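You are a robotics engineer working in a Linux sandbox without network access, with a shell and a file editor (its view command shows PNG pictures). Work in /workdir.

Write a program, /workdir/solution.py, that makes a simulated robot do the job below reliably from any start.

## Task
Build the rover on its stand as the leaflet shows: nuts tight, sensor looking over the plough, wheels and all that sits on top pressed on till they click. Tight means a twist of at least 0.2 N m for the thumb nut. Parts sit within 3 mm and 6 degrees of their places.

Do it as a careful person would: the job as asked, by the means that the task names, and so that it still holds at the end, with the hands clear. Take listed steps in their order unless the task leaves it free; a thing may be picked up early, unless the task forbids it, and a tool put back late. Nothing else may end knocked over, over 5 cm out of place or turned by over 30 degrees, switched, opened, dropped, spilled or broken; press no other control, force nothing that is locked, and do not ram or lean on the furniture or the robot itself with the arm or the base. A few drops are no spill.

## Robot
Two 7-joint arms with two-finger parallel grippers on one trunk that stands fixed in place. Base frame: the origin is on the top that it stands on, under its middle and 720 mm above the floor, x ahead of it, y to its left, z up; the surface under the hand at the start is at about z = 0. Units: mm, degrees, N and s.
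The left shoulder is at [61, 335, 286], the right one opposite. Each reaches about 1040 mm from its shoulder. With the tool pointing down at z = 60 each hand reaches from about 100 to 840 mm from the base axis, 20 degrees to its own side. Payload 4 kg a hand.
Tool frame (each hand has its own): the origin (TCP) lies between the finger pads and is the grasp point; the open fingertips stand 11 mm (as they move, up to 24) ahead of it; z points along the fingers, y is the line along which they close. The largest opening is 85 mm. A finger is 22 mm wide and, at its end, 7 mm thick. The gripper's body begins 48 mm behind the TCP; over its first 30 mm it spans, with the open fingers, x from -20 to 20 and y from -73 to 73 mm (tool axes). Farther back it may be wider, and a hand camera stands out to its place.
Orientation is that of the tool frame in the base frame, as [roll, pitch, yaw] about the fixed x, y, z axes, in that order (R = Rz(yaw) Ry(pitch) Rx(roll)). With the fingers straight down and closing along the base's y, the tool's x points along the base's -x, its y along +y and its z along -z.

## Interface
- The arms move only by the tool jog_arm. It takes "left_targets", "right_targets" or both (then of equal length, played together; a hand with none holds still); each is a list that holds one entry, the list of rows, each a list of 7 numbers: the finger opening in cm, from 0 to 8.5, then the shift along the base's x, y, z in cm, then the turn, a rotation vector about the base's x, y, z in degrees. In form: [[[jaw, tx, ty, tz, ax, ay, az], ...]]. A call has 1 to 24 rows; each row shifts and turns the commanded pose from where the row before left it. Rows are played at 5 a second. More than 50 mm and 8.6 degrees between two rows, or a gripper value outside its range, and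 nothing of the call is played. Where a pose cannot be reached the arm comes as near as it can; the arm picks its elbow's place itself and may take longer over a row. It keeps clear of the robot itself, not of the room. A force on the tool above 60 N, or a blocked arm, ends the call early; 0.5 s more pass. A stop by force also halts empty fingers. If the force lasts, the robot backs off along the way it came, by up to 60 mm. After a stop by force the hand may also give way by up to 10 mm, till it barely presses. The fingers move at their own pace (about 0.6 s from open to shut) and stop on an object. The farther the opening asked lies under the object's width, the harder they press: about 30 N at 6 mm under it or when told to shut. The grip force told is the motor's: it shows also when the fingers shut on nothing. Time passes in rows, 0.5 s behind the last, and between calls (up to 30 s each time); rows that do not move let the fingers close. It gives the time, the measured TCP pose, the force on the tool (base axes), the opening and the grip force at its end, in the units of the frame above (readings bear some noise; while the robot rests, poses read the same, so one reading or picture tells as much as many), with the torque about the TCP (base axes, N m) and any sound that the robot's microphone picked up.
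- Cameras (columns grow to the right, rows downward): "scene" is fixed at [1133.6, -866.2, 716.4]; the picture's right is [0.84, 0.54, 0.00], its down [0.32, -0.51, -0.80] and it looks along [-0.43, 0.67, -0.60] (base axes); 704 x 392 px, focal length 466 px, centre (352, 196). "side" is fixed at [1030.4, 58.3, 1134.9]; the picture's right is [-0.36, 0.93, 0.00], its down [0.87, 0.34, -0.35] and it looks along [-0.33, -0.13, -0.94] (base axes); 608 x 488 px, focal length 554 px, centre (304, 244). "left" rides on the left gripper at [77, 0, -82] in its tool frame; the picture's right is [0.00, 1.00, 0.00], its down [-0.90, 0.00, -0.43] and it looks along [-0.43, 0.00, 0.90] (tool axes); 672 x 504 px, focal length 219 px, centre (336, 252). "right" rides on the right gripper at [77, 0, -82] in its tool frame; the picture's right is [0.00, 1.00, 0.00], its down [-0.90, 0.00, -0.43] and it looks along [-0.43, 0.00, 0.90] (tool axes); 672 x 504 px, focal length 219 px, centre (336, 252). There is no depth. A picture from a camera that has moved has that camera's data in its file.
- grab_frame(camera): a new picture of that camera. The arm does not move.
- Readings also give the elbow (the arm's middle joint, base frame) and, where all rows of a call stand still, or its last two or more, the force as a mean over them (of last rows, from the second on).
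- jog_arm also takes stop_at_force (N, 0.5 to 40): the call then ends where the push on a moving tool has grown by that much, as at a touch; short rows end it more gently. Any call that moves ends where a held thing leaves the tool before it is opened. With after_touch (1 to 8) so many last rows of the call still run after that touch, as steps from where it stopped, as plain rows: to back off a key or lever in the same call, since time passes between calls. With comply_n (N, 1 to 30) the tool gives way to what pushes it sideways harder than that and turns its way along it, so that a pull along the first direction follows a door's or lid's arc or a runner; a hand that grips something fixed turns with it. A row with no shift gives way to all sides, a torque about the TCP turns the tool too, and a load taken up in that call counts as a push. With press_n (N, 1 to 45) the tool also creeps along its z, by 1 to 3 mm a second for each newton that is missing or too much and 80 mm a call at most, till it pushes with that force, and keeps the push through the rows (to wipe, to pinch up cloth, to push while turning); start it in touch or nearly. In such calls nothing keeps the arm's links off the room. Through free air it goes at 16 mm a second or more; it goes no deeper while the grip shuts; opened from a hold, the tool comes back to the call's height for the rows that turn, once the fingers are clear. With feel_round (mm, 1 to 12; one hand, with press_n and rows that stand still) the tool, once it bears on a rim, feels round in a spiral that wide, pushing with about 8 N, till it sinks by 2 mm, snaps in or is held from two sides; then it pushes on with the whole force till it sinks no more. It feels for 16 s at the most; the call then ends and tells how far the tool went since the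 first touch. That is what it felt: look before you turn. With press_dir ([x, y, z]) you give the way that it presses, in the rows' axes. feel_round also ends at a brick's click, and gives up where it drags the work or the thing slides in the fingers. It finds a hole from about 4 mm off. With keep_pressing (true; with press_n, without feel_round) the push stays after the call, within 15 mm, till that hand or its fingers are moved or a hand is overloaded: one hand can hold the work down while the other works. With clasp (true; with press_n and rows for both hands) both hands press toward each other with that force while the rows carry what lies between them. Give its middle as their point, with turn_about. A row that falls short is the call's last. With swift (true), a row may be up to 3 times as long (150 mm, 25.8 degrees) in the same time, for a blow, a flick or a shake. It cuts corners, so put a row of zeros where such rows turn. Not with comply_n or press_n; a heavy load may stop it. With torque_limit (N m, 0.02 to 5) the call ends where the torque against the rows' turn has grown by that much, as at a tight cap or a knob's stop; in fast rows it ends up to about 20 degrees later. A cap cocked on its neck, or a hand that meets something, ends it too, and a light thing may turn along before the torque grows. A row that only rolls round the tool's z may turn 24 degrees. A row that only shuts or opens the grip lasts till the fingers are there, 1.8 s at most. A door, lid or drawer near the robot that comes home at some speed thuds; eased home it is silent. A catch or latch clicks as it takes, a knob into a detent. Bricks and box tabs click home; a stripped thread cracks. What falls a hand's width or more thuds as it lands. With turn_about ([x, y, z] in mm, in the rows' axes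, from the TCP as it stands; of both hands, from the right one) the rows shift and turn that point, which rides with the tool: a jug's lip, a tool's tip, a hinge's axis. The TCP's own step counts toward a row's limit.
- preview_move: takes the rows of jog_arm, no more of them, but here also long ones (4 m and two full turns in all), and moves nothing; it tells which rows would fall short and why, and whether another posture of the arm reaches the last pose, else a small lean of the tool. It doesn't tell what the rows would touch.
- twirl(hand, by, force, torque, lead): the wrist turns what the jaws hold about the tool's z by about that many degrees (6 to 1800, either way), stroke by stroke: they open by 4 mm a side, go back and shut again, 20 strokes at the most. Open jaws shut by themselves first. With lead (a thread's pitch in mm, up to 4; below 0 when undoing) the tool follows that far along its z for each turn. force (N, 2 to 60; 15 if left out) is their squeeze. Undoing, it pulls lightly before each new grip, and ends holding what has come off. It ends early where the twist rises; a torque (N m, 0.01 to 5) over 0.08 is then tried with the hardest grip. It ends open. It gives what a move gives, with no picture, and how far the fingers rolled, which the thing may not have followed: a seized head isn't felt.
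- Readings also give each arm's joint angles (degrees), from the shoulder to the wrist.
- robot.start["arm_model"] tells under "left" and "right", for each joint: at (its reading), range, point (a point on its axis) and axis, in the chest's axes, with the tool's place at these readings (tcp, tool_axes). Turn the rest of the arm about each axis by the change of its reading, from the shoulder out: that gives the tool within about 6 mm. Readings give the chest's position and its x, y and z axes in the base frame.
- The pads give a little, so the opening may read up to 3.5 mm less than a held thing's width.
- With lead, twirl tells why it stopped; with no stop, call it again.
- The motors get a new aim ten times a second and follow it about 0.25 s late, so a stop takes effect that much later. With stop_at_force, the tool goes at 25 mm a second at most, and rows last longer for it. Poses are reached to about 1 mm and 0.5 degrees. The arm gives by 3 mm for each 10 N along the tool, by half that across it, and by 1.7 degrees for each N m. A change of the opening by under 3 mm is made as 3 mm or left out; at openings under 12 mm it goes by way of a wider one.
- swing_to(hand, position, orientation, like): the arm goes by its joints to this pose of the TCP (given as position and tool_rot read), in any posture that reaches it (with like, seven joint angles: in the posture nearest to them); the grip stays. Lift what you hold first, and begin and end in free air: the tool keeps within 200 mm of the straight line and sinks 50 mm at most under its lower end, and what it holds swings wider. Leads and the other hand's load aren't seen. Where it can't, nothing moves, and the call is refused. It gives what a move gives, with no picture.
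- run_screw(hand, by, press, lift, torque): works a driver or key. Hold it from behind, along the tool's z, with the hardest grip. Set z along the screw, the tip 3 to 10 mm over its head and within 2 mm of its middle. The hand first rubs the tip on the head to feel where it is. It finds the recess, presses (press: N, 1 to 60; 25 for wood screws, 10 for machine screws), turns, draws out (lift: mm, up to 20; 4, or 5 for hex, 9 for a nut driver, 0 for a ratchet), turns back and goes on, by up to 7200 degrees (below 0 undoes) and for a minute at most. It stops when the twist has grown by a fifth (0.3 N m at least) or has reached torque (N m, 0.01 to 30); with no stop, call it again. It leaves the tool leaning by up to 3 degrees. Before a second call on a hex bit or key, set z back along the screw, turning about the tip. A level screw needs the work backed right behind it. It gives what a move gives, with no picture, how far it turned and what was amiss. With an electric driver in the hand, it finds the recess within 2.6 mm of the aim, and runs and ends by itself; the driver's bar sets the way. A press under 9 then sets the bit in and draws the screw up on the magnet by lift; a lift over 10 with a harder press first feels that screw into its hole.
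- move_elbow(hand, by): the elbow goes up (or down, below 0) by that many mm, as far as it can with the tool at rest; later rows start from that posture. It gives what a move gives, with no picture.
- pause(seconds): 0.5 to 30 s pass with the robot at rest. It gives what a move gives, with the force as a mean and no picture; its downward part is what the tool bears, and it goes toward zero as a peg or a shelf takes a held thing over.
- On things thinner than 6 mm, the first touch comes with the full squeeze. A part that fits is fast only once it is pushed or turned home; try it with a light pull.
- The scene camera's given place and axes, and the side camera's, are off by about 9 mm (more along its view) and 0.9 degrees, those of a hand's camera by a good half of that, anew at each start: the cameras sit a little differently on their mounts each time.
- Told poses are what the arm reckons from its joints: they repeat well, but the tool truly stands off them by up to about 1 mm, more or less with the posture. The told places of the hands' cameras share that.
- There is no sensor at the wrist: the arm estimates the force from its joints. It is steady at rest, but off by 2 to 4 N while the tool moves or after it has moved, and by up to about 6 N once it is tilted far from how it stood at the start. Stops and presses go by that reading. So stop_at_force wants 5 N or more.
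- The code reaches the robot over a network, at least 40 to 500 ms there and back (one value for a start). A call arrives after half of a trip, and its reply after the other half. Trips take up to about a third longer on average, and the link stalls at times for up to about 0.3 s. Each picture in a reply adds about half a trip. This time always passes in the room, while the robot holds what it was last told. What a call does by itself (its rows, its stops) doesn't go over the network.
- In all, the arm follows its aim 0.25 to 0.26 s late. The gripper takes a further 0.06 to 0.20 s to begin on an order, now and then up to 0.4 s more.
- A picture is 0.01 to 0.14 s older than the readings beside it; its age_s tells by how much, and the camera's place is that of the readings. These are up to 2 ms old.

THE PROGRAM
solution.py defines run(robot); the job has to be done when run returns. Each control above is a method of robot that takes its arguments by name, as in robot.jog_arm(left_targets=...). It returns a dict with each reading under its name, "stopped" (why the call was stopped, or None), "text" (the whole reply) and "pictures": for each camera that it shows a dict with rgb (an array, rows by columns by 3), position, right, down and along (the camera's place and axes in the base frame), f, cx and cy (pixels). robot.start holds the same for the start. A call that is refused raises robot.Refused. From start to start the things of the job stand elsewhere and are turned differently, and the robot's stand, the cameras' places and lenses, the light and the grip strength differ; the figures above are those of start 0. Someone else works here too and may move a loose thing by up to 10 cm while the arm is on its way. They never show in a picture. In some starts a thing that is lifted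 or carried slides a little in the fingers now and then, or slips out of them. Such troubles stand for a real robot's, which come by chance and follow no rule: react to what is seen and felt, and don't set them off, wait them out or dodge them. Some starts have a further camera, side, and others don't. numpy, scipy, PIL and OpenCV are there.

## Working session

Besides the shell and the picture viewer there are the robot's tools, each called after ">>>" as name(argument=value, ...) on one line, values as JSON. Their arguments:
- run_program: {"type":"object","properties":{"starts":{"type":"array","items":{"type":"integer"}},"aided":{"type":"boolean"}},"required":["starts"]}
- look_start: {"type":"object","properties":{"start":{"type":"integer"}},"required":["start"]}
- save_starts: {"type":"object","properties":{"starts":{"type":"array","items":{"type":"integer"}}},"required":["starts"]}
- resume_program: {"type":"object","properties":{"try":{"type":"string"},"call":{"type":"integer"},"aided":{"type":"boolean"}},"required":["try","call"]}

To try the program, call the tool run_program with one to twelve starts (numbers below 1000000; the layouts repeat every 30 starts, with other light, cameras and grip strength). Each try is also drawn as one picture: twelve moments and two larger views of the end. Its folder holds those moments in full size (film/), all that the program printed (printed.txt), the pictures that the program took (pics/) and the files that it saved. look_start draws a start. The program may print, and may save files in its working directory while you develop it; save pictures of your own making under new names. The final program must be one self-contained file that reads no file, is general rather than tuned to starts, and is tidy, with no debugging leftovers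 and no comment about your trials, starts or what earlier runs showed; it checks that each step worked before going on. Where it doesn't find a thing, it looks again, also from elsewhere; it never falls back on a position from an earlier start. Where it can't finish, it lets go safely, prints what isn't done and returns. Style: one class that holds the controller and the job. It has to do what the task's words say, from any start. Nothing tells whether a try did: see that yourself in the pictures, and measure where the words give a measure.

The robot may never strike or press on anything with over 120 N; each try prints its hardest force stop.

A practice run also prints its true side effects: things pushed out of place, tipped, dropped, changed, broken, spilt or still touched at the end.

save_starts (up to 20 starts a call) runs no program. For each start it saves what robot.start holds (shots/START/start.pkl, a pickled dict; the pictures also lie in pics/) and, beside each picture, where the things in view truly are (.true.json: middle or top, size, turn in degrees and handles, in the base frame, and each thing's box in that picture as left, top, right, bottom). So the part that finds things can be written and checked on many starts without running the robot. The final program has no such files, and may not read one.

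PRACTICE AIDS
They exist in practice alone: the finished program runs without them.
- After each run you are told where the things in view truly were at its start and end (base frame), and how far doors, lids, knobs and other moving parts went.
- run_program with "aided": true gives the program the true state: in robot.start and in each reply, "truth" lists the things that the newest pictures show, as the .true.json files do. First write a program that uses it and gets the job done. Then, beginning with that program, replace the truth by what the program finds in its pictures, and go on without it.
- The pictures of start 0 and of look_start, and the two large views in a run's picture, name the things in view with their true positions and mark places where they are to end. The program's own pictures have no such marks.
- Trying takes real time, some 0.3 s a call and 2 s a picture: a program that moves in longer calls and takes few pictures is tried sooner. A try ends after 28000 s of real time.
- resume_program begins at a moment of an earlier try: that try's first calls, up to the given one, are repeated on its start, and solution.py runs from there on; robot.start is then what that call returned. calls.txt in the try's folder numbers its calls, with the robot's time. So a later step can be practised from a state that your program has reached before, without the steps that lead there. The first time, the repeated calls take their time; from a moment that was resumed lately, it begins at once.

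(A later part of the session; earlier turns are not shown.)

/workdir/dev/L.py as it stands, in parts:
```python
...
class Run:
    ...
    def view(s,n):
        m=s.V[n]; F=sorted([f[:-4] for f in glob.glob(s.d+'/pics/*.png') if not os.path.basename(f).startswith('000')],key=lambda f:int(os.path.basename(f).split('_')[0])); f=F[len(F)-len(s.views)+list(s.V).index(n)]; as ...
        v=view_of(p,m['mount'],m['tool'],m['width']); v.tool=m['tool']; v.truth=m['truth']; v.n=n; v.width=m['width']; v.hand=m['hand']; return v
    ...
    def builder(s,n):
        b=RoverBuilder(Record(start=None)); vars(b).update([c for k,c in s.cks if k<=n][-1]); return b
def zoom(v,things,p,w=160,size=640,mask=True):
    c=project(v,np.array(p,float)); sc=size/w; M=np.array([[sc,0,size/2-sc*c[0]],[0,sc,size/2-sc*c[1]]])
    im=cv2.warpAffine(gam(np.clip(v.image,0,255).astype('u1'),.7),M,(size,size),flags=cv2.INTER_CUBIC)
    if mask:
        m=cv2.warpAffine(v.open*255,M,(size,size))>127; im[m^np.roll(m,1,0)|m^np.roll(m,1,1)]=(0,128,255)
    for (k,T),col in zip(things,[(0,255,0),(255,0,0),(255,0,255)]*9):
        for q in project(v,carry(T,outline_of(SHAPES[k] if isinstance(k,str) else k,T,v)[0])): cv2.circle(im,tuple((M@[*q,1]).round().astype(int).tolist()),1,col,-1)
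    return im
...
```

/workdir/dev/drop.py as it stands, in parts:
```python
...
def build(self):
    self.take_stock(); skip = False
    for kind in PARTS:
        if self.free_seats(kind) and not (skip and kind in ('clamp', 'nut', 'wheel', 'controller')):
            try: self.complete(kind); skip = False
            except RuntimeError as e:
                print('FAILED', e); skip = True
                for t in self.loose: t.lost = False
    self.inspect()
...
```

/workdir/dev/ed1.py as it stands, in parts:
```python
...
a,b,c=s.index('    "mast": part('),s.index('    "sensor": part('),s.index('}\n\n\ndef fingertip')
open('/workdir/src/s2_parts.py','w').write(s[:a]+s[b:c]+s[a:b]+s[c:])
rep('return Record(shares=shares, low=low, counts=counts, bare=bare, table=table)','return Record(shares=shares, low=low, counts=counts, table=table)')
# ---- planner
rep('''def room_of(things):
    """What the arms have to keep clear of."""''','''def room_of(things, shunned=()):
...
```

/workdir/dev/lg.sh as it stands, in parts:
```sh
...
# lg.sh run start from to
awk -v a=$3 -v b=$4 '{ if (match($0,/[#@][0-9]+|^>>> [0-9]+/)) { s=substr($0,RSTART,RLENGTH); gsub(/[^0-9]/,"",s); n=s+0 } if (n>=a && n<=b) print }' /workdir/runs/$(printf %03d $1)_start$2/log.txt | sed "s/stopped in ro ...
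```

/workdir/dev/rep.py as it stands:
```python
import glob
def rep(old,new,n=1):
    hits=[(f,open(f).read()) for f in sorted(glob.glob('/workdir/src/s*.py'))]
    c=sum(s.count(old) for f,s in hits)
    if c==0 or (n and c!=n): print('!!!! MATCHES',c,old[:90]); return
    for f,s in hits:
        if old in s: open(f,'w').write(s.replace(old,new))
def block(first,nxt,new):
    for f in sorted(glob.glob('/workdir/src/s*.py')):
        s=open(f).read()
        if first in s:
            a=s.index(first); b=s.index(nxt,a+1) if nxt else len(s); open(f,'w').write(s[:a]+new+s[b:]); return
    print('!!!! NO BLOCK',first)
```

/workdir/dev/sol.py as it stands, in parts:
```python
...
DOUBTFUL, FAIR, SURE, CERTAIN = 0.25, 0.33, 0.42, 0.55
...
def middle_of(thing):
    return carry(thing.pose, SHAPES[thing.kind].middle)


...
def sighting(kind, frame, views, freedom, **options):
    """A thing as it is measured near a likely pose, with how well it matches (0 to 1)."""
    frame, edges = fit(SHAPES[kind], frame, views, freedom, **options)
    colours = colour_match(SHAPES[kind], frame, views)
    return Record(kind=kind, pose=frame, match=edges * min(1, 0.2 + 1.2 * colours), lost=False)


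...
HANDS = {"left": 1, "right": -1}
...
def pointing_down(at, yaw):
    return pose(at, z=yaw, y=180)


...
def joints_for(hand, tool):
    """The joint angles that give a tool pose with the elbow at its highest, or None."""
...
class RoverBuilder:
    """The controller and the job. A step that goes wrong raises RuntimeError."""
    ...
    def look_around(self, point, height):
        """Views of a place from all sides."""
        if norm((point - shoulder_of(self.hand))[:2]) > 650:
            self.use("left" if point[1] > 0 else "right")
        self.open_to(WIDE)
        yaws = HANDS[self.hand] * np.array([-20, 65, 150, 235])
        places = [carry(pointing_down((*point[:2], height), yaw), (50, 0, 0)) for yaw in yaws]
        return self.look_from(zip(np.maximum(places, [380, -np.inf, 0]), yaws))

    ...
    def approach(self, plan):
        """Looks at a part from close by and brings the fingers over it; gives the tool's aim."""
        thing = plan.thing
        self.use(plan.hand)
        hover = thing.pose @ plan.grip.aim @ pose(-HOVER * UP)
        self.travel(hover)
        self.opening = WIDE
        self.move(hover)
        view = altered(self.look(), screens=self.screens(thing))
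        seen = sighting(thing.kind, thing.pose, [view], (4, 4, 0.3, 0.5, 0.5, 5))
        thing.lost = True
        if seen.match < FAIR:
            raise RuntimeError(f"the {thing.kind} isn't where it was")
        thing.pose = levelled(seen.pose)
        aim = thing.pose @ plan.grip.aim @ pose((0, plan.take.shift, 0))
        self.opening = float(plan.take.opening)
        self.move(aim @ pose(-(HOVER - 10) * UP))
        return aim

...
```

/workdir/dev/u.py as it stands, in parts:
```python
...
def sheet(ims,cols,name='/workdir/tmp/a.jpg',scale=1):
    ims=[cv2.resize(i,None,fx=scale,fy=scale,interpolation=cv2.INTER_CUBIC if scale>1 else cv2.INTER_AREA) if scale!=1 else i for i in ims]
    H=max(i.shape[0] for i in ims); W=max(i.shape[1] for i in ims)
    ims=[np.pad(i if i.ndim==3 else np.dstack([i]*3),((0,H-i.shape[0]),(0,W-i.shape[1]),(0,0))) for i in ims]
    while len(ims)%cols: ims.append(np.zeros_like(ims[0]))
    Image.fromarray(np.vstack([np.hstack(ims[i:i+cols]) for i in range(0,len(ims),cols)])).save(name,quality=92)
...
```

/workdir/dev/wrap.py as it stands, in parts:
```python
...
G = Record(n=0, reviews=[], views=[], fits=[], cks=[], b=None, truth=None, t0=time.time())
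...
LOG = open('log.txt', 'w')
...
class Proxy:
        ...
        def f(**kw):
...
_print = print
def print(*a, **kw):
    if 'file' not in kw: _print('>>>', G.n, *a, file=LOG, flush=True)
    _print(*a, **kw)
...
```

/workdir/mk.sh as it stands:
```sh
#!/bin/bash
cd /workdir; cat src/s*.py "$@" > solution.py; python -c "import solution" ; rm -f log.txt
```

```bash
cd /workdir; python dev/sum.py 17 | cut -c1-400; grep "push\|feel_round" runs/017_start13/log.txt | sed "s/stopped in row [0-9]* ([a-z]* hand)://; s/jog_arm //; s/'//g" | cut -c1-130; grep -B3 "isn't where" runs/017_start13/log.txt
```

```text
== 017_start13 | 381whe f........*. | 417sen>T 24/33 | 438whe......*. | 474bat 24/24 | 502dec.....*. | 534con>D 24/24
  537 controller isn't where it was. {R0 v3 controller 0.64 [760 -56 12] r0+0 err1} | 545con>D 24/24 P {R1 v3 controller 0.64 [796 -56 12] r0+0 err2} | 561con 24/24........*. | 593plo 24/24
  607 DROP plough f0.89 z131
  609 plough slipped. {R2 v3 plough 0.73 [ 873 -147 15] r3+2 err2}
  617 Trying again: no plough is within reach. {R3 v3 plough 0.74 [ 873 -148 14] r3+2 err2}
  625 Trying again: no plough is within reach. {R4 v3 plough 0.73 [ 873 -147 14] r3+2 err2}
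  633 Trying again: no plough is within reach. {R5 v3 plough 0.75 [ 873 -148 14] r3+2 err2}
  641 Trying again: no plough is within reach. {R6 v3 plough 0.73 [ 873 -147 14] r3+2 err2}
  649 Trying again: no plough is within reach. {R7 v3 plough 0.75 [ 873 -148 14] r3+2 err2}
  657 Trying again: no plough is within reach. {R8 v3 plough 0.74 [ 873 -147 14] r3+2 err2}
  665 Trying again: no plough is within reach. {R9 v3 plough 0.76 [ 873 -148 14] r3+2 err2}
  673 Trying again: no plough is within reach.
  674 FAILED the plough couldn't be mounted | 674sen 47/10 f......*. | 708mas f*
  745 Not mounted: 1 x plough.
  745 built 17 t 1919.4 real 801 cpu 153 MB 356
   #404 t1079.0 {press_n: 12, feel_round: 3} off [3.3 -0.2 0.3|0.3 -0.0 -0.5] F [-2.1, -1.2, 1.1] w 57.5  it sank and bears  
   push #405 [1.8 0.1 0.9|0.5 -0.2 -0.1] [-1.4, 2.5, -1.1]  
   push #406 [1.7 -0.1 1.0|0.5 -0.2 -0.1] [-1.9, 4.8, -0.2]  
   push #407 [1.2 -0.3 1.1|0.4 -0.1 -0.1] [-1.4, 7.3, -4.8]  
   push #408 [1.1 -0.3 1.1|0.3 -0.1 -0.2] [-2.2, 8.9, -2.6]  
   push #409 [1.1 -0.4 1.1|0.4 0.0 -0.2] [-2.8, 11.0, -2.9]  
   push #410 [1.1 -0.6 1.1|0.6 -0.1 0.0] [-2.7, 13.8, -2.0]  
   push #411 [1.4 -0.6 0.9|0.5 -0.2 -0.1] [-3.7, 15.5, -2.7]  
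   push #412 [1.3 -1.5 0.8|0.5 -0.2 -0.2] [-1.5, 18.1, -1.5]  snap
   push #413 [1.2 -1.3 0.7|0.3 -0.1 -0.3] [-2.1, -1.8, -1.0]  
   push #464 [-0.1 1.1 -0.4|0.4 0.2 -0.1] [1.0, 7.4, -0.5]  
   push #465 [0.1 1.0 -0.5|0.2 0.4 -0.0] [-0.6, 11.4, 0.7]  
   push #466 [0.0 0.9 -0.4|0.2 -0.0 -0.1] [-1.1, 14.7, 2.3]  
   push #467 [-0.9 -0.5 -0.6|0.5 0.1 -0.0] [-1.1, 15.1, 0.4]  
   push #468 [-0.9 -0.7 -0.6|0.6 0.2 -0.4] [-3.4, 19.8, 2.0]  
   push #469 [-0.8 -1.3 -0.3|0.5 0.3 0.1] [-5.9, 21.6, 3.4]  snap
   push #470 [-1.0 -1.3 -0.3|0.2 0.2 0.4] [2.1, 3.5, 0.2]  
   push #525 [0.4 0.5 1.0|-0.2 0.1 0.1] [-3.8, -3.2, 6.3]  
   push #526 [0.4 0.6 1.0|-0.1 0.0 0.1] [-3.4, -2.6, 8.8]  
   push #527 [0.5 0.6 0.9|-0.1 0.0 0.1] [-5.0, -3.2, 13.1]  
   push #528 [0.6 0.6 0.8|-0.1 -0.2 -0.0] [-3.4, -3.1, 15.3]  
   push #529 [0.3 0.1 -0.1|-0.3 -0.2 0.1] [-5.5, -4.1, 19.1]  snap
   push #530 [0.3 0.1 -0.2|-0.2 0.0 0.1] [-1.4, -2.6, 2.2]  
   push #581 [0.9 0.3 1.7|0.2 -0.4 0.0] [0.1, -2.9, 4.2]  
   push #582 [1.0 0.4 0.7|0.3 -0.9 0.1] [-1.9, -2.5, 4.8]  
   push #583 [1.1 0.6 0.5|0.2 -0.8 -0.4] [-3.0, -2.8, 7.5]  
   push #584 [1.2 0.6 0.4|0.2 -0.9 -0.3] [-3.9, -2.5, 11.5]  
   push #585 [1.4 0.5 0.3|0.1 -1.0 0.1] [-3.7, -1.9, 12.9]  
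   push #586 [1.4 0.6 0.5|0.0 -0.7 0.2] [-2.9, -2.7, 14.5]  
   push #587 [1.4 0.6 0.4|0.0 -1.0 0.1] [-3.9, -2.6, 18.8]  
   push #588 [0.9 0.6 -0.8|0.4 -1.0 -0.1] [-3.2, -2.7, 19.8]  snap
   push #589 [0.7 0.7 -0.7|0.3 -0.6 -0.0] [-1.3, -0.8, 0.5]  
   #697 t1820.8 {press_n: 12, feel_round: 3} off [2.4 -0.1 5.3|-0.7 0.4 -0.7] F [-1.2, -1.5, -0.2] w 44.0  it sank and bears  
   push #698 [1.4 0.8 5.5|-0.8 0.6 -0.7] [-3.5, -2.1, 3.8]  
   push #699 [1.4 0.8 5.4|-0.8 0.6 -0.7] [-4.8, -2.4, 6.4]  
   push #700 [1.4 0.8 5.4|-0.8 0.4 -0.8] [-5.9, -3.4, 9.5]  
   push #701 [1.5 0.8 5.3|-0.8 0.2 -0.7] [-5.9, -3.1, 12.0]  
   push #702 [1.5 0.9 4.8|-0.8 0.5 -0.8] [-5.6, -3.4, 13.7]  
   push #703 [1.6 0.7 1.1|-0.6 0.6 -0.8] [-2.9, -3.4, 13.6]  snap
   push #704 [1.6 0.8 1.2|-0.7 0.6 -0.8] [-1.6, -3.2, 2.2]  
   #732 t1883.1 {press_n: 12, feel_round: 3} off [-0.1 -0.1 -0.0|0.2 1.0 -0.4] F [3.5, 0.9, -0.7] w 4.0  it sank and bears  HEARD 
     is_seated #534 deck 0.57 [-0.0 0.0 -0.1|0.2 0.2 0.1] truth[-0.4 -0.9  1.1]
@534 t1319.4 controller: controller from [759.2 -55.6  -0.5] to [794.2 -55.6  -0.5] right cost 3 lean 24/24 DRAG
     approach #537 controller 0.28 [1.1 0.4 -0.0|0.0 0.0 1.1] truth[-1.3 -1.8  0.2]
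>>> 537 Trying again: the controller isn't where it was.
```

```bash
cd /workdir/dev; python - <<'E'
from L import *
for h in HANDS:
  for at in ((600,0,150),(600,330*HANDS[h],150)):
    print(h,at,[y for y in range(-180,180,10) if joints_for(h,pointing_down(at,HANDS[h]*y)) is None])
R=Run('017_start13'); v=R.view(537); f=R.at(537)[0]
b=R.builder(617); t=[t for t in b.loose if t.kind=='plough'][0]
sheet([zoom(v,[('controller',f['pose'])],f['pose'][:3,3],200,480),zoom(R.view(R.reviews[2]['ns'][1]),[('plough',t.pose)],middle_of(t),300,480)],2)
E
```

```text
left (600, 0, 150) [-40, -30, -20]
left (600, 330, 150) [-10, 0, 10]
right (600, 0, 150) [-40, -30, -20]
right (600, -330, 150) [-10, 0, 10]
```

View /workdir/tmp/a.jpg

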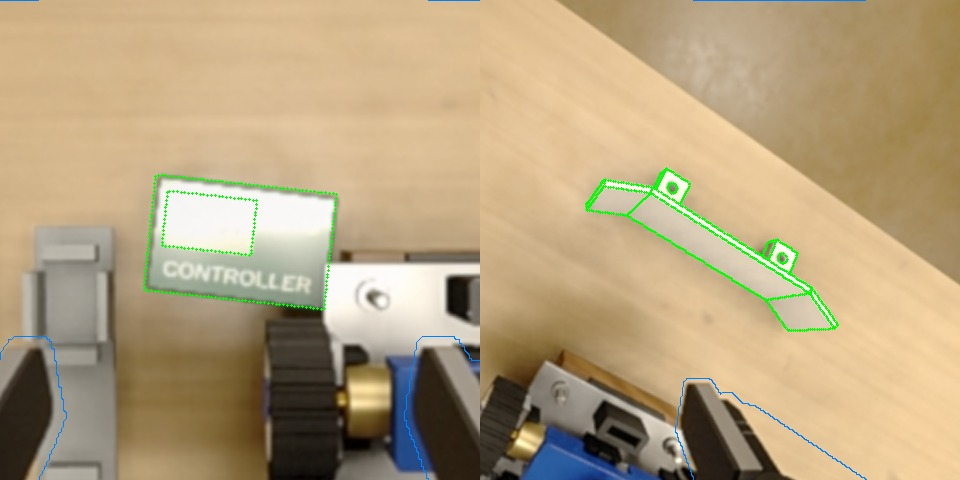

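```bash
cd /workdir/dev; cat > ed7.py <<'E'
from rep import *
rep('np.array([-20, 65, 150, 235])','np.array([35, 120, 205, 290])')
rep('''    return Record(kind=kind, pose=frame, match=edges * min(1, 0.2 + 1.2 * colours), lost=False)''',
'''    return Record(kind=kind, pose=frame, edges=edges, match=edges * min(1, 0.2 + 1.2 * colours),
                  lost=False)''')
rep('''        if seen.match < FAIR:
            raise RuntimeError(f"the {thing.kind} isn't''','''        if seen.match < FAIR and seen.edges < CERTAIN:
            raise RuntimeError(f"the {thing.kind} isn't''')
s=open('drop.py').read()
s+='''
_nm = RoverBuilder.next_move
class GiveUp(Exception): pass
def next_move(self, kind):
    try: p = _nm(self, kind); G.bad = 0; return p
    except RuntimeError as e:
        G.bad = getattr(G, 'bad', 0) + 1
        if G.bad > 1 or 'found' in str(e): G.bad = 0; raise GiveUp(str(e))
        raise
RoverBuilder.next_move = next_move
def print(*a, **kw):
    if 'file' not in kw: _print('>>>', G.n, *a, file=LOG, flush=True)
    if 'file' in kw or not str(a[0]).startswith(('Trying', 'DROP', 'FAILED', 'built')): _print(*a, **kw)
'''
s=s.replace("except RuntimeError as e:\n                print('FAILED'","except (RuntimeError, GiveUp) as e:\n                print('FAILED'").replace("for t in self.loose: t.lost = False","for t in self.loose: t.lost = t.lost and t.kind != kind")
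open('drop.py','w').write(s)
E
python ed7.py; echo 0.6 > ../tmp/pdrop.txt; cd ..; ./mk.sh dev/wrap.py dev/drop.py
```

```text
(no output)
```

>>> run_program(starts=[16,17,18,19,20,21,22], aided=true)

```text
start 16: the program ran to its end; ended at 2535 s after 1160 calls; force stops 0; side effects: rover sensor on the floor; picture: runs/018_start16/film.png
truly, at the start (base frame, mm): drive motor middle [712.0, -421.0, 16.0], turned -107.0 degrees; drive motor middle [655.0, -403.0, 16.0], turned -107.0 degrees; motor clamp middle [636.0, -559.0, 9.0], turned 16.0 degrees; drive motor middle [658.0, 105.0, 16.0], turned -91.0 degrees; drive motor middle [598.0, 106.0, 16.0], turned -91.0 degrees; motor clamp middle [798.0, -111.0, 9.0], turned -129.0 degrees; rover battery middle [752.0, -538.0, 13.0], turned 122.0 degrees; thumb nut middle [464.0, -35.0, 8.0], turned 74.0 degrees; thumb nut middle [708.0, 65.0, 8.0], turned 91.0 degrees; rover wheel middle [652.0, -281.0, 33.0], turned 107.0 degrees; rover wheel middle [626.0, -19.0, 33.0], turned 91.0 degrees; rover wheel middle [562.0, -308.0, 33.0], turned 107.0 degrees; rover wheel middle [532.0, -19.0, 33.0], turned 91.0 degrees; deck middle [449.0, -489.0, 8.0], turned -104.0 degrees; controller middle [748.0, 213.0, 12.0], turned -136.0 degrees; plough middle [429.0, 204.0, 17.0], turned 55.0 degrees
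truly, at the end (base frame, mm): drive motor middle [654.0, -108.0, 42.0], turned -158.0 degrees; drive motor middle [654.0, -192.0, 42.0], turned 162.0 degrees; motor clamp middle [654.0, -150.0, 54.0], turned -89.0 degrees; drive motor middle [530.0, -192.0, 42.0], turned -29.0 degrees; drive motor middle [530.0, -109.0, 42.0], turned 29.0 degrees; motor clamp middle [530.0, -150.0, 54.0], turned -90.0 degrees; rover battery middle [592.0, -151.0, 43.0], turned 90.0 degrees; thumb nut middle [529.0, -151.0, 70.0], turned 48.0 degrees; thumb nut middle [653.0, -150.0, 70.0], turned 7.0 degrees; rover wheel middle [654.0, -224.0, 42.0], turned -179.0 degrees; rover wheel middle [653.0, -75.0, 42.0], turned 0.0 degrees; rover wheel middle [530.0, -225.0, 42.0], turned 180.0 degrees; rover wheel middle [529.0, -76.0, 42.0], turned 0.0 degrees; deck middle [591.0, -150.0, 74.0], turned -90.0 degrees; controller middle [591.0, -150.0, 84.0], turned 90.0 degrees; plough middle [702.0, -150.0, 37.0], turned 90.0 degrees
Not mounted: 1 x sensor, 1 x mast.

start 17: the program ran to its end; ended at 3723 s after 1422 calls; force stops 0; side effects: none; picture: runs/018_start17/film.png
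truly, at the start (base frame, mm): drive motor middle [739.0, -411.0, 16.0], turned -85.0 degrees; drive motor middle [679.0, -416.0, 16.0], turned -85.0 degrees; motor clamp middle [529.0, -526.0, 9.0], turned 19.0 degrees; drive motor middle [748.0, 106.0, 16.0], turned -98.0 degrees; drive motor middle [688.0, 114.0, 16.0], turned -98.0 degrees; motor clamp middle [558.0, -8.0, 9.0], turned 150.0 degrees; rover battery middle [661.0, -557.0, 13.0], turned 140.0 degrees; thumb nut middle [474.0, -8.0, 8.0], turned -27.0 degrees; thumb nut middle [518.0, -322.0, 8.0], turned 101.0 degrees; rover wheel middle [706.0, -283.0, 33.0], turned 106.0 degrees; rover wheel middle [771.0, -2.0, 33.0], turned 99.0 degrees; rover wheel middle [616.0, -308.0, 33.0], turned 106.0 degrees; rover wheel middle [679.0, -17.0, 33.0], turned 99.0 degrees; deck middle [553.0, -401.0, 8.0], turned -178.0 degrees; controller middle [616.0, 114.0, 12.0], turned 81.0 degrees; plough middle [607.0, 345.0, 17.0], turned -166.0 degrees
truly, at the end (base frame, mm): drive motor middle [704.0, -190.0, 42.0], turned 3.0 degrees; drive motor middle [580.0, -192.0, 42.0], turned -179.0 degrees; motor clamp middle [579.0, -151.0, 54.0], turned 90.0 degrees; drive motor middle [702.0, -107.0, 42.0], turned -178.0 degrees; drive motor middle [579.0, -110.0, 42.0], turned 171.0 degrees; motor clamp middle [703.0, -149.0, 54.0], turned 91.0 degrees; rover battery middle [642.0, -149.0, 43.0], turned 91.0 degrees; thumb nut middle [579.0, -151.0, 70.0], turned -80.0 degrees; thumb nut middle [703.0, -149.0, 70.0], turned -157.0 degrees; rover wheel middle [705.0, -223.0, 42.0], turned 2.0 degrees; rover wheel middle [701.0, -74.0, 42.0], turned -178.0 degrees; rover wheel middle [580.0, -225.0, 42.0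], turned -179.0 degrees; rover wheel middle [577.0, -43.0, 11.0], turned -59.0 degrees; deck middle [641.0, -150.0, 74.0], turned -89.0 degrees; controller middle [602.0, 45.0, 36.0], turned 10.0 degrees; plough middle [751.0, -148.0, 37.0], turned 91.0 degrees
To be mended: the wheel doesn't sit in its place.
Not mounted: 1 x wheel, 1 x controller, 1 x mast.

start 18: the program ran to its end; ended at 2248 s after 860 calls; force stops 0; side effects: none; picture: runs/018_start18/film.png
truly, at the start (base frame, mm): drive motor middle [797.0, -448.0, 16.0], turned -92.0 degrees; drive motor middle [737.0, -447.0, 16.0], turned -92.0 degrees; motor clamp middle [729.0, -252.0, 9.0], turned 174.0 degrees; drive motor middle [689.0, 130.0, 16.0], turned -69.0 degrees; drive motor middle [633.0, 109.0, 16.0], turned -69.0 degrees; motor clamp middle [769.0, 146.0, 9.0], turned 82.0 degrees; rover battery middle [626.0, -483.0, 13.0], turned -109.0 degrees; thumb nut middle [472.0, -172.0, 8.0], turned 158.0 degrees; thumb nut middle [491.0, -58.0, 8.0], turned -86.0 degrees; rover wheel middle [727.0, -324.0, 33.0], turned 97.0 degrees; rover wheel middle [667.0, -5.0, 33.0], turned 94.0 degrees; rover wheel middle [634.0, -336.0, 33.0], turned 97.0 degrees; rover wheel middle [573.0, -12.0, 33.0], turned 94.0 degrees; deck middle [466.0, -472.0, 8.0], turned -144.0 degrees; controller middle [733.0, 317.0, 12.0], turned -151.0 degrees; plough middle [385.0, 178.0, 17.0], turned 53.0 degrees
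truly, at the end (base frame, mm): drive motor middle [579.0, -192.0, 42.0], turned 0.0 degrees; drive motor middle [703.0, -193.0, 42.0], turned 141.0 degrees; motor clamp middle [579.0, -150.0, 54.0], turned -90.0 degrees; drive motor middle [579.0, -109.0, 42.0], turned 62.0 degrees; drive motor middle [704.0, -109.0, 42.0], turned 180.0 degrees; motor clamp middle [703.0, -151.0, 54.0], turned 90.0 degrees; rover battery middle [641.0, -151.0, 43.0], turned -90.0 degrees; thumb nut middle [703.0, -151.0, 70.0], turned 68.0 degrees; thumb nut middle [579.0, -150.0, 70.0], turned -112.0 degrees; rover wheel middle [703.0, -225.0, 42.0], turned 180.0 degrees; rover wheel middle [704.0, -77.0, 42.0], turned -180.0 degrees; rover wheel middle [579.0, -224.0, 42.0], turned 180.0 degrees; rover wheel middle [579.0, -76.0, 42.0], turned 0.0 degrees; deck middle [641.0, -150.0, 74.0], turned -90.0 degrees; controller middle [641.0, -150.0, 84.0], turned 90.0 degrees; plough middle [401.0, 197.0, 14.0], turned 106.0 degrees
Not mounted: 1 x plough.

start 19: the program ran to its end; ended at 2638 s after 1220 calls; force stops 0; side effects: none; picture: runs/018_start19/film.png
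truly, at the start (base frame, mm): drive motor middle [599.0, -398.0, 16.0], turned -97.0 degrees; drive motor middle [539.0, -391.0, 16.0], turned -97.0 degrees; motor clamp middle [785.0, -312.0, 9.0], turned 50.0 degrees; drive motor middle [650.0, 91.0, 16.0], turned -89.0 degrees; drive motor middle [590.0, 90.0, 16.0], turned -89.0 degrees; motor clamp middle [801.0, 294.0, 9.0], turned -9.0 degrees; rover battery middle [686.0, -533.0, 13.0], turned 148.0 degrees; thumb nut middle [741.0, -218.0, 8.0], turned -175.0 degrees; thumb nut middle [513.0, 42.0, 8.0], turned -118.0 degrees; rover wheel middle [573.0, -267.0, 33.0], turned 109.0 degrees; rover wheel middle [652.0, -31.0, 33.0], turned 100.0 degrees; rover wheel middle [484.0, -298.0, 33.0], turned 109.0 degrees; rover wheel middle [559.0, -47.0, 33.0], turned 100.0 degrees; deck middle [400.0, -449.0, 8.0], turned 12.0 degrees; controller middle [777.0, -3.0, 12.0], turned 129.0 degrees; plough middle [526.0, 234.0, 13.0], turned -104.0 degrees
truly, at the end (base frame, mm): drive motor middle [654.0, -190.0, 42.0], turned 177.0 degrees; drive motor middle [530.0, -192.0, 42.0], turned 10.0 degrees; motor clamp middle [652.0, -149.0, 54.0], turned 91.0 degrees; drive motor middle [528.0, -109.0, 42.0], turned -179.0 degrees; drive motor middle [653.0, -107.0, 42.0], turned 1.0 degrees; motor clamp middle [529.0, -151.0, 54.0], turned -89.0 degrees; rover battery middle [591.0, -150.0, 43.0], turned 91.0 degrees; thumb nut middle [767.0, -90.0, 8.0], turned -166.0 degrees; thumb nut middle [529.0, -151.0, 70.0], turned -173.0 degrees; rover wheel middle [573.0, -267.0, 33.0], turned 109.0 degrees; rover wheel middle [653.0, -30.0, 33.0], turned 11.0 degrees; rover wheel middle [484.0, -298.0, 33.0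], turned 109.0 degrees; rover wheel middle [559.0, -46.0, 33.0], turned 101.0 degrees; deck middle [591.0, -150.0, 74.0], turned 91.0 degrees; controller middle [591.0, -150.0, 84.0], turned 91.0 degrees; plough middle [599.0, 332.0, 13.0], turned 135.0 degrees
Not mounted: 1 x nut, 4 x wheel, 1 x plough.

start 20: the program ran to its end; ended at 2549 s after 977 calls; force stops 0; side effects: none; picture: runs/018_start20/film.png
truly, at the start (base frame, mm): drive motor middle [750.0, -477.0, 16.0], turned -110.0 degrees; drive motor middle [693.0, -457.0, 16.0], turned -110.0 degrees; motor clamp middle [623.0, -644.0, 9.0], turned 54.0 degrees; drive motor middle [600.0, 78.0, 16.0], turned -65.0 degrees; drive motor middle [545.0, 53.0, 16.0], turned -65.0 degrees; motor clamp middle [450.0, -141.0, 9.0], turned -89.0 degrees; rover battery middle [768.0, -621.0, 13.0], turned 54.0 degrees; thumb nut middle [837.0, -365.0, 8.0], turned 162.0 degrees; thumb nut middle [833.0, -207.0, 8.0], turned 5.0 degrees; rover wheel middle [684.0, -344.0, 33.0], turned 94.0 degrees; rover wheel middle [674.0, -94.0, 33.0], turned 90.0 degrees; rover wheel middle [590.0, -350.0, 33.0], turned 94.0 degrees; rover wheel middle [580.0, -94.0, 33.0], turned 90.0 degrees; deck middle [527.0, -489.0, 8.0], turned 105.0 degrees; controller middle [721.0, 143.0, 12.0], turned 91.0 degrees; plough middle [443.0, 96.0, 21.0], turned 87.0 degrees
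truly, at the end (base frame, mm): drive motor middle [529.0, -240.0, 42.0], turned 0.0 degrees; drive motor middle [653.0, -241.0, 42.0], turned 164.0 degrees; motor clamp middle [529.0, -199.0, 54.0], turned 89.0 degrees; drive motor middle [653.0, -158.0, 42.0], turned 21.0 degrees; drive motor middle [529.0, -157.0, 42.0], turned 24.0 degrees; motor clamp middle [653.0, -200.0, 54.0], turned -91.0 degrees; rover battery middle [591.0, -200.0, 43.0], turned 89.0 degrees; thumb nut middle [529.0, -199.0, 70.0], turned -168.0 degrees; thumb nut middle [653.0, -200.0, 70.0], turned -142.0 degrees; rover wheel middle [653.0, -274.0, 42.0], turned 180.0 degrees; rover wheel middle [653.0, -126.0, 42.0], turned -1.0 degrees; rover wheel middle [529.0, -273.0, 42.0], turned 180.0 degrees; rover wheel middle [530.0, -124.0, 42.0], turned -1.0 degrees; deck middle [591.0, -199.0, 74.0], turned 90.0 degrees; controller middle [591.0, -199.0, 84.0], turned 90.0 degrees; plough middle [701.0, -200.0, 37.0], turned 90.0 degrees
The rover is built.

start 21: the program ran to its end; ended at 2239 s after 1035 calls; force stops 1, the hardest at 60 N; side effects: none; picture: runs/018_start21/film.png
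truly, at the start (base frame, mm): drive motor middle [666.0, -415.0, 16.0], turned -80.0 degrees; drive motor middle [607.0, -426.0, 16.0], turned -80.0 degrees; motor clamp middle [503.0, -544.0, 9.0], turned -5.0 degrees; drive motor middle [768.0, 119.0, 16.0], turned -98.0 degrees; drive motor middle [708.0, 128.0, 16.0], turned -98.0 degrees; motor clamp middle [670.0, 347.0, 9.0], turned -100.0 degrees; rover battery middle [771.0, -429.0, 13.0], turned -7.0 degrees; thumb nut middle [578.0, -38.0, 8.0], turned 152.0 degrees; thumb nut middle [573.0, 85.0, 8.0], turned 51.0 degrees; rover wheel middle [747.0, -266.0, 33.0], turned 118.0 degrees; rover wheel middle [758.0, 26.0, 33.0], turned 101.0 degrees; rover wheel middle [664.0, -310.0, 33.0], turned 118.0 degrees; rover wheel middle [666.0, 7.0, 33.0], turned 101.0 degrees; deck middle [503.0, -421.0, 8.0], turned -61.0 degrees; controller middle [778.0, 230.0, 12.0], turned -71.0 degrees; plough middle [422.0, 44.0, 17.0], turned -89.0 degrees
truly, at the end (base frame, mm): drive motor middle [654.0, -192.0, 42.0], turned 142.0 degrees; drive motor middle [529.0, -192.0, 42.0], turned 32.0 degrees; motor clamp middle [530.0, -151.0, 54.0], turned 90.0 degrees; drive motor middle [654.0, -108.0, 42.0], turned -180.0 degrees; drive motor middle [530.0, -109.0, 42.0], turned 103.0 degrees; motor clamp middle [654.0, -150.0, 54.0], turned -90.0 degrees; rover battery middle [592.0, -151.0, 43.0], turned -90.0 degrees; thumb nut middle [654.0, -150.0, 70.0], turned 127.0 degrees; thumb nut middle [530.0, -151.0, 70.0], turned 45.0 degrees; rover wheel middle [530.0, -225.0, 42.0], turned 0.0 degrees; rover wheel middle [653.0, -76.0, 42.0], turned -180.0 degrees; rover wheel middle [654.0, -225.0, 42.0],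 turned -180.0 degrees; rover wheel middle [530.0, -77.0, 42.0], turned 0.0 degrees; deck middle [592.0, -150.0, 74.0], turned -90.0 degrees; controller middle [592.0, -150.0, 84.0], turned -90.0 degrees; plough middle [702.0, -150.0, 37.0], turned 90.0 degrees
Not mounted: 1 x mast.

start 22: the program ran to its end; ended at 1688 s after 698 calls; force stops 0; side effects: none; picture: runs/018_start22/film.png
truly, at the start (base frame, mm): drive motor middle [792.0, -397.0, 16.0], turned -55.0 degrees; drive motor middle [743.0, -432.0, 16.0], turned -55.0 degrees; motor clamp middle [542.0, -322.0, 9.0], turned -67.0 degrees; drive motor middle [751.0, 124.0, 16.0], turned -104.0 degrees; drive motor middle [692.0, 138.0, 16.0], turned -104.0 degrees; motor clamp middle [833.0, 221.0, 9.0], turned 77.0 degrees; rover battery middle [642.0, -581.0, 13.0], turned 48.0 degrees; thumb nut middle [480.0, -143.0, 8.0], turned 7.0 degrees; thumb nut middle [621.0, -289.0, 8.0], turned 143.0 degrees; rover wheel middle [789.0, -273.0, 33.0], turned 90.0 degrees; rover wheel middle [713.0, 28.0, 33.0], turned 96.0 degrees; rover wheel middle [695.0, -273.0, 33.0], turned 90.0 degrees; rover wheel middle [620.0, 18.0, 33.0], turned 96.0 degrees; deck middle [445.0, -470.0, 8.0], turned 156.0 degrees; controller middle [697.0, 360.0, 12.0], turned -133.0 degrees; plough middle [436.0, 244.0, 17.0], turned 70.0 degrees
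truly, at the end (base frame, mm): drive motor middle [578.0, -192.0, 42.0], turned -1.0 degrees; drive motor middle [702.0, -193.0, 42.0], turned 5.0 degrees; motor clamp middle [579.0, -150.0, 54.0], turned -93.0 degrees; drive motor middle [704.0, -110.0, 42.0], turned 179.0 degrees; drive motor middle [580.0, -109.0, 42.0], turned 58.0 degrees; motor clamp middle [703.0, -151.0, 54.0], turned -90.0 degrees; rover battery middle [640.0, -150.0, 43.0], turned -91.0 degrees; thumb nut middle [579.0, -150.0, 70.0], turned -13.0 degrees; thumb nut middle [604.0, -187.0, 52.0], turned 125.0 degrees; rover wheel middle [789.0, -273.0, 33.0], turned 90.0 degrees; rover wheel middle [713.0, 28.0, 33.0], turned 96.0 degrees; rover wheel middle [695.0, -273.0, 33.0], turned 90.0 degrees; rover wheel middle [620.0, 18.0, 33.0], turned 96.0 degrees; deck middle [641.0, -150.0, 74.0], turned -91.0 degrees; controller middle [641.0, -150.0, 84.0], turned 89.0 degrees; plough middle [751.0, -151.0, 37.0], turned 89.0 degrees
Not mounted: 1 x nut, 4 x wheel.
```

```bash
cd /workdir; python dev/sum.py 18 | sed 's/[0-9]* [a-z]* slipped\.//; s/\.\.\.*/../g' | tr '\n' '~' | sed 's/~   */ /g; s/ \([0-9]* DROP\)/\n \1/g; s/~/\n/g' | cut -c1-1100
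```

```text
== 018_start16 | 24mot f f f | 74mot f slid#102 f f | 127mot f f f 174 motor doesn't go into its seat. | 182mot | 209mot | 237cla
 251 DROP clamp f0.45 z93<thud> {R0 v4 clamp 0.50 [ 613 -337 9] r3+0 err1} | 263cla | 290whe>T 12/19 | 310cla>T 47/43 slid#326 | 332cla>T 54/36 336 clamp isn't where it was. {R1 v4 clamp 0.49 [ 459 -302 9] r3+0 err1} | 346cla>T 61/55 REF {R2 v4 clamp 0.51 [ 463 -387 12] r0+0 err1} | 389cla slid#403 | 415nut low#429 slid#432tttt | 449nut>T slid#465 | 470nut low#493tttt | 505whe..*. | 538whe..*. | 571whe 574 wheel isn't where it was. {R3 v4 wheel 0.60 [ 656 -289 33] r0+0 err0} | 584whe..*. | 618whe 12/19..*. | 652bat
 666 DROP battery f-0.22 z60 {R4 v4 battery 0.56 [ 759 -538 14] r0+0 err1} | 678bat slid#693 f | 706dec
 719 DROP deck f-0.32 z51 {R5 v3 deck 0.66 [ 449 -488 7] r0+0 err1} | 729dec..*. | 760con..*. | 795plo..*. | 827sen>T
 842 DROP sensor f0.74 z150<thud><thud> {R6 v4} {R7 v11} {R8 v11} 900 FAILED no sensor was found | 900mas
 911 DROP mast f0.99 z104 {R9 v4 mast 0.71 [460 -63 5] r1+3} | 923mas>T slid#938 | 943mas>T 54/60 955 fingers missed the mast. {R10 v4 mast 0.69 [742 210 5] r1+3} | 966mas>T 61/53 REF {R11 v4 mast 0.73 [753 190 5] r1+2} | 1005mas>T | 1025mas>T 54/60 1037 fingers missed the mast. {R12 v4 mast 0.72 [520 330 6] r1+3} | 1048mas>T 61/53 REF {R13 v4 mast 0.70 [787 5 6] r1+3} | 1093mas>T 24/24 | 1114mas>T 54/60 REF 1145 FAILED the mast couldn't be mounted 1156 Not mounted: 1 x sensor, 1 x mast. 1156 built 16 t 2535.2 real 2370 cpu 303 MB 662
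== 018_start17 | 24mot
 38 DROP motor f0.72 z123 {R0 v4 motor 0.56 [ 774 -225 13] r0+0 err1} | 50mot f | 78mot f f | 119mot f f f | 172mot 19/12 f slid#196 f | 212cla f | 240cla | 267nut low#285 low#290tttt | 302nut
 315 DROP nut f0.05 z72 {R1 v4 nut 0.62 [ 479 -242 8] r3+0 err2} | 327nut>T 61/29 low#343 | 348nut>T low#366 | 371nut>T 24/29 375 nut isn't where it was. {R2 v3 nut 0.60 [414 108 14] r2+0 err1} | 383nut>T 33/20 | 403nut>T 24/61 407 nut isn't where it was. {R3 v3 nut 0.76 [426 117 8] r0+0 err0} | 415nut low#430 low#433 low#438tttt | 447whe..*. | 481whe f..*. | 514whe.. f.. f.. 597 wheel doesn't go into its seat.
 599 DROP wheel f-0.17 z51 {R4 v4 wheel 0.51 [581 -54 30] r0+0 err1} | 611whe..*. | 645whe..*. | 680bat
 691 DROP battery f0.57 z112<thud> {R5 v4 battery 0.58 [ 654 -300 20] r0+9 err2} | 703bat | 730dec
 743 DROP deck f1.09 z118 {R6 v4 deck 0.50 [ 642 -151 75] r0+0 err1} | 755dec..*. | 786con
 800 DROP controller f0.90 z119 {R7 v4 controller 0.68 [588 56 12] r3+0 err1} | 812con>T 47/43 slid#828 | 834con>T 47/45 846 fingers missed the controller. {R8 v4 controller 0.48 [599 47 36] r1+0 err0} | 857con>T 47/45 866 fingers missed the controller. {R9 v4 controller 0.45 [600 47 36] r1+0 err0} | 876con>T 47/45 888 fingers missed the controller. {R10 v4 controller 0.47 [600 46 36] r1+0 err0} | 899con>T 47/45 911 fingers missed the controller. {R11 v4 controller 0.46 [601 46 36] r1+0 err1} | 921con>T 47/51 933 fingers missed the controller. {R12 v4 controller 0.46 [602 45 36] r1+0 err0} | 943con>T 47/45 955 fingers missed the controller. {R13 v4 controller 0.47 [603 44 36] r1+0 err0} | 966con>T 47/45 978 fingers missed the controller. 979 FAILED the controller couldn't be mounted | 979plo>T 0/34
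 994 DROP plough f0.98 z107 {R14 v4 plough 0.61 [415 355 22] r2+0 err1} | 1006plo>T | 1023plo>T 40/50 {R15 v4 plough 0.76 [420 306 13] r0+5 err1} | 1054plo 37/24..*. | 1088sen>T 61/43 REF slid#1114 {R16 v4 sensor 0.57 [440 136 9] r0+3} | 1131sen 40/14 f..*. | 1166mas
 1181 DROP mast f0.89 z104 <pop> {R17 v4 mast 0.60 [614 -36 18] r0+17} | 1195mas>T 41/49 {R18 v4 mast 0.72 [401 314 6] r0+2} | 1227mas>T | 1246mas 61/33 !!ARM 1270 jog_arm hardest press of base, trunk or arm so far: 66 N f.. low#1288 low#1291 f.. low#1317 low#1320 low#1323 f.. low#1341 1343 mast needs another grip to be pressed home. {R19 v4} {R20 v11} {R21 v11} 1402 FAILED no mast was found 1420 To be mended: the wheel doesn't sit in its place. 1421 Not mounted: 1 x wheel, 1 x controller, 1 x mast. 1421 built 15 t 3723.2 real 3515 cpu 390 MB 814
== 018_start18 | 24mot
 37 DROP motor f0.21 z55 {R0 v4 motor 0.57 [ 736 -446 17] r0+0 err1} | 49mot | 76mot | 104mot | 132mot f | 160cla | 187cla 33/33
 200 DROP clamp f-0.02 z64 {R1 v4 clamp 0.62 [771 147 9] r0+0 err1} | 214cla 24/24 | 242nut ftttt | 278nut 289 fingers missed the nut. {R2 v4 nut 0.79 [474 -75 8] r0+0 err2} | 300nuttttt | 334whe..*. | 365whe..*. | 399whe..*. | 431whe..*. | 466bat
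 479 DROP battery f-0.09 z52 {R3 v4 battery 0.63 [ 627 -484 14] r0+0 err1} | 491bat | 518dec
 531 DROP deck f0.84 z108 {R4 v4 deck 0.53 [ 646 -252 45] r0+38 err1} | 543dec 24/14..*. | 573con 24/24
 588 DROP controller f0.36 z77 {R5 v4 controller 0.59 [728 156 18] r0+20 err1} | 600con 31/24 f..*. | 636plo 24/24
 651 DROP plough f0.19 z123<thud> {R6 v4 plough 0.63 [403 196 15] r3+2 err2} 663 Trying again: no plough is within reach. {R7 v3 plough 0.72 [403 196 15] r3+2 err2} 671 FAILED no plough is within reach | 671sen>T 24/33
 686 DROP sensor f0.75 z165<thud> {R8 v4 sensor 0.49 [528 31 20] r6+0} | 698sen>T 54/36 REF | 729sen>T 12/21 | 752sen 47/10 f.. f..*. | 820mas f* 859 Not mounted: 1 x plough. 859 built 17 t 2247.8 real 2074 cpu 177 MB 518
== 018_start19 | 24mot | 51mot f f | 91mot
 104 DROP motor f0.68 z122 {R0 v4 motor? 0.52 [611 24 13] r0+0 err1} {R1 v4 motor 0.53 [611 25 13] r0+0 err1} | 125mot slid#143 | 151mot | 178cla slid#194 | 206cla | 233nut ftttt | 269nut
 282 DROP nut f0.96 z116 {R2 v4 nut? 0.49 [894 -32 52] r2+44 err223} {R3 v2 nut 0.58 [873 143 38] r1+16 err321} | 299nut>T 34/53 303 nut isn't where it was. {R4 v4 nut? 0.48 [882 324 88] r2+26 err486} {R5 v4 nut? 0.39 [702 218 10] r1+1 err342} {R6 v4 nut? 0.27 [499 205 51] r1+24 err356} {R7 v11 nut? 0.54 [894 116 130] r1+18 err322} {R8 v4 nut? 0.39 [523 139 116] r2+22 err292} {R9 v4 nut? 0.49 [484 229 99] r2+3 err383} {R10 v11 nut? 0.40 [897 159 74] r1+19 err349} 396 FAILED no nut was found | 396bat STOP#407 {R11 v4 battery 0.63 [ 687 -530 13] r0+0 err2 nut? 0.50 [ 856 -409 111] r1+9 err337} | 417bat
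 431 DROP battery f0.11 z108 {R12 v4 battery 0.63 [ 680 -484 13] r0+0 err1 nut? 0.34 [ 560 -200 13] r2+17 err82} | 443bat | 469dec..*. | 500con 24/24..*. | 534plo>T 28/34
 547 DROP plough f-0.20 z67 {R13 v4 nut? 0.48 [543 161 123] r1+22 err316 plough 0.68 [561 224 13] r0+5 err2} | 559plo>T 37/41 slid#576 | 582plo 36/12 STOP#601 STOP#602 602 right hand met something on its way. | 611plo 34/0 slid#630 f STOP#641 f f 663 plough doesn't go into its seat. | 673plo 36/12 f slid#698 f slid#710 f slid#722 724 plough doesn't go into its seat. | 734plo 34/0 STOP#752 f f f 786 plough doesn't go into its seat. 789 right hand can't get there. | 797plo 34/0 f f low#834 f slid#846 848 plough doesn't go into its seat. REF slid#868 | 873plo>T 34/34 low#891 896 FAILED the plough couldn't be mounted | 896sen slid#917 f.. f.. 962 sensor needs another grip to be pressed home. {R14 v4 sensor 0.50 [ 692 -149 61] r0+57 nut 0.56 [928 -35 57] r2+45 err249} | 972sen slid#986 f.. slid#1007 f slid#1022 f.. low#1042 1044 sensor doesn't go into its seat. {R15 v4 sensor 0.61 [ 808 -147 10] r1+0} | 1061sen>T 24/24 | 1081sen>T 40/60 REF {R16 v4 sensor 0.61 [548 185 10] r2+0} | 1123sen>T 12/21 slid#1138 | 1143sen 47/10 f..*. | 1179mas f* 1218 Not mounted: 1 x nut, 4 x wheel, 1 x plough
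== 018_start20 | 24mot | 51mot | 78mot f | 106mot
 120 DROP motor f0.91 z119 {R0 v4 wheel 0.61 [ 609 -423 33] r0+0 err1 wheel 0.57 [ 683 -367 33] r0+0 err2 motor? 0.52 [ 455 -304 13] r0+0 err2} {R1 v4 motor 0.58 [ 455 -304 13] r0+0 err1} | 141mot | 168cla
 181 DROP clamp f0.23 z67 {R2 v4 clamp 0.61 [ 455 -137 17] r2+0 err1} | 193cla | 219cla>T 0/50 {R3 v4 clamp 0.64 [494 -34 9] r0+0 err1} | 250cla f | 278nut>T 24/24 | 298nut
 312 DROP nut f0.34 z90<thud> {R4 v4 nut 0.78 [467 -92 7] r0+0 err1} | 324nut low#339tttt | 359nut>T 24/24 | 379nut low#394 low#397 ftttt | 412whe..*. | 446whe f..*. | 482whe..*. | 517whe..*. | 550bat 24/24
 563 DROP battery f-0.11 z71 {R5 v3 battery 0.64 [ 768 -610 13] r0+0 err1} | 573bat | 598dec..*. | 630con
 644 DROP controller f0.07 z55 {R6 v4 controller 0.73 [706 145 12] r0+0 err1} | 656con..*. | 687plo>D 40/40 690 plough isn't where it was. {R7 v4 sensor? 0.29 [476 236 21] r0+57 sensor? 0.51 [475 236 17] r0+57 plough 0.72 [443 96 20] r0+34 err1} | 700plo..*. {R8 v4 sensor 0.45 [475 235 17] r0+57} | 742sen f..*. | 776mas
 790 DROP mast f-0.18 z60 low#796 low#799 f.. slid#817 low#823 f.. low#837 low#840 low#843 f.. low#860 862 mast doesn't go into its seat. {R9 v4 mast 0.54 [ 507 -131 40] r0+49} | 877mas>D P {R10 v4 mast 0.69 [ 486 -139 6] r0+2} | 894mas>D P {R11 v4 mast 0.72 [444 -87 5] r1+2} | 912mas>T | 932mas 61/33 f..*. 977 The rover is built. 977 built 18 t 2548.8 real 2423 cpu 249 MB 677
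== 018_start21 | 24mot | 51mot f slid#75 f | 91mot | 119mot 19/12 | 146cla 158 fingers missed the clamp. {R0 v3 clamp 0.64 [ 453 -520 9] r0+0 err1} | 167cla | 193cla
 207 DROP clamp f0.21 z80 {R1 v4 clamp 0.57 [697 282 9] r3+0 err2} | 219cla>T 33/62 REF slid#243 | 248cla>T 54/36 | 272cla | 300nut ftttt | 335nut
 349 DROP nut f0.27 z101<thud> {R2 v4 nut 0.69 [500 75 7] r0+0 err1} | 361nuttttt | 396whe..*. | 430whe..*. | 461whe
 475 DROP wheel f-0.01 z63 {R3 v4 wheel 0.63 [ 750 -265 33] r0+0 err1} | 487whe..*. | 520whe 30/0..*. | 554bat
 568 DROP battery f0.38 z107 {R4 v4 battery 0.53 [ 702 -268 21] r2+0 err1} | 580bat>T 0/45 {R5 v4 battery 0.67 [580 67 14] r0+0 err1} | 613bat | 641dec f..*. | 673con..*. | 709plo
 723 DROP plough f-0.00 z68 {R6 v4 plough 0.77 [429 47 13] r0+5 err1} | 735plo 29/0..*. | 768sen 24/24 slid#783 f..*. | 803mas
 817 DROP mast f0.58 z106<thud> {R7 v4 mast 0.73 [577 90 6] r1+2} | 829mas>T 54/60 slid#845 {R8 v4 mast 0.72 [444 321 6] r1+2} | 861mas>T | 881mas>T 54/60 893 fingers missed the mast. {R9 v4 mast 0.75 [421 311 11] r1+4} | 904mas>T 61/49 906 left hand can't get there. | 907mas>T 61/49 909 left hand can't get there. | 910mas>T 54/56 REF slid#936 {R10 v4 mast 0.69 [428 221 6] r0+1} | 951mas>T | 971mas 61/33 REF f..  1019 FAILED the mast couldn't be mounted 1032 Not mounted: 1 x mast. 1032 built 17 t 2239.0 real 2116 cpu 210 MB 643
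== 018_start22 | 24mot f f | 64mot f | 93mot f f | 131mot 28/24 f f | 171cla | 197cla 33/33 | 225nut
 240 DROP nut f0.80 z111 {R0 v4 sensor 0.68 [815 66 17] r0+57} {R1 v11 nut? 0.30 [278 316 100] r2+31 err510} {R2 v4 nut? 0.29 [279 102 67] r2+42 err322} {R3 v2 nut 0.56 [226 23 19] r1+19 err303} | 289nut 301 fingers missed the nut. {R4 v4 nut 0.70 [ 477 -229 7] r0+0 err2} | 312nuttttt 347 Trying again: no nut is within reach. {R5 v1 nut 0.47 [227 56 18] r1+18 err411} | 351nut>T 355 nut isn't where it was. {R6 v2 nut 0.57 [219 86 14] r1+27 err434} | 362nut>T 10/25 366 nut isn't where it was. {R7 v2 nut? 0.49 [24 17 42] r2+40 err580} {R8 v1 nut? 0.28 [241 188 27] r2+41 err480} {R9 v3 nut? 0.44 [221 72 35] r2+22 err422} {R10 v11 nut? 0.27 [264 333 78] r2+32 err575} {R11 v4} {R12 v11 nut? 0.26 [229 53 19] r3+44 err407} 438 FAILED no nut was found | 438bat
 452 DROP battery f0.48 z112<thud> {R13 v4 battery 0.42 [ 703 -404 21] r2+0 err2} | 464bat>T 0/45 {R14 v4 battery 0.56 [489 -2 13] r0+0 err2 nut? 0.47 [576 233 16] r1+11 err386} | 494bat f | 522dec..*. | 553con 24/24..*. | 589plo 24/24..*. | 622sen 33/33 slid#638 f..*. | 658mas f.*. 698 Not mounted: 1 x nut, 4 x wheel. 698 built 13 t 1688.0 real 1630 cpu 171 MB 555
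```

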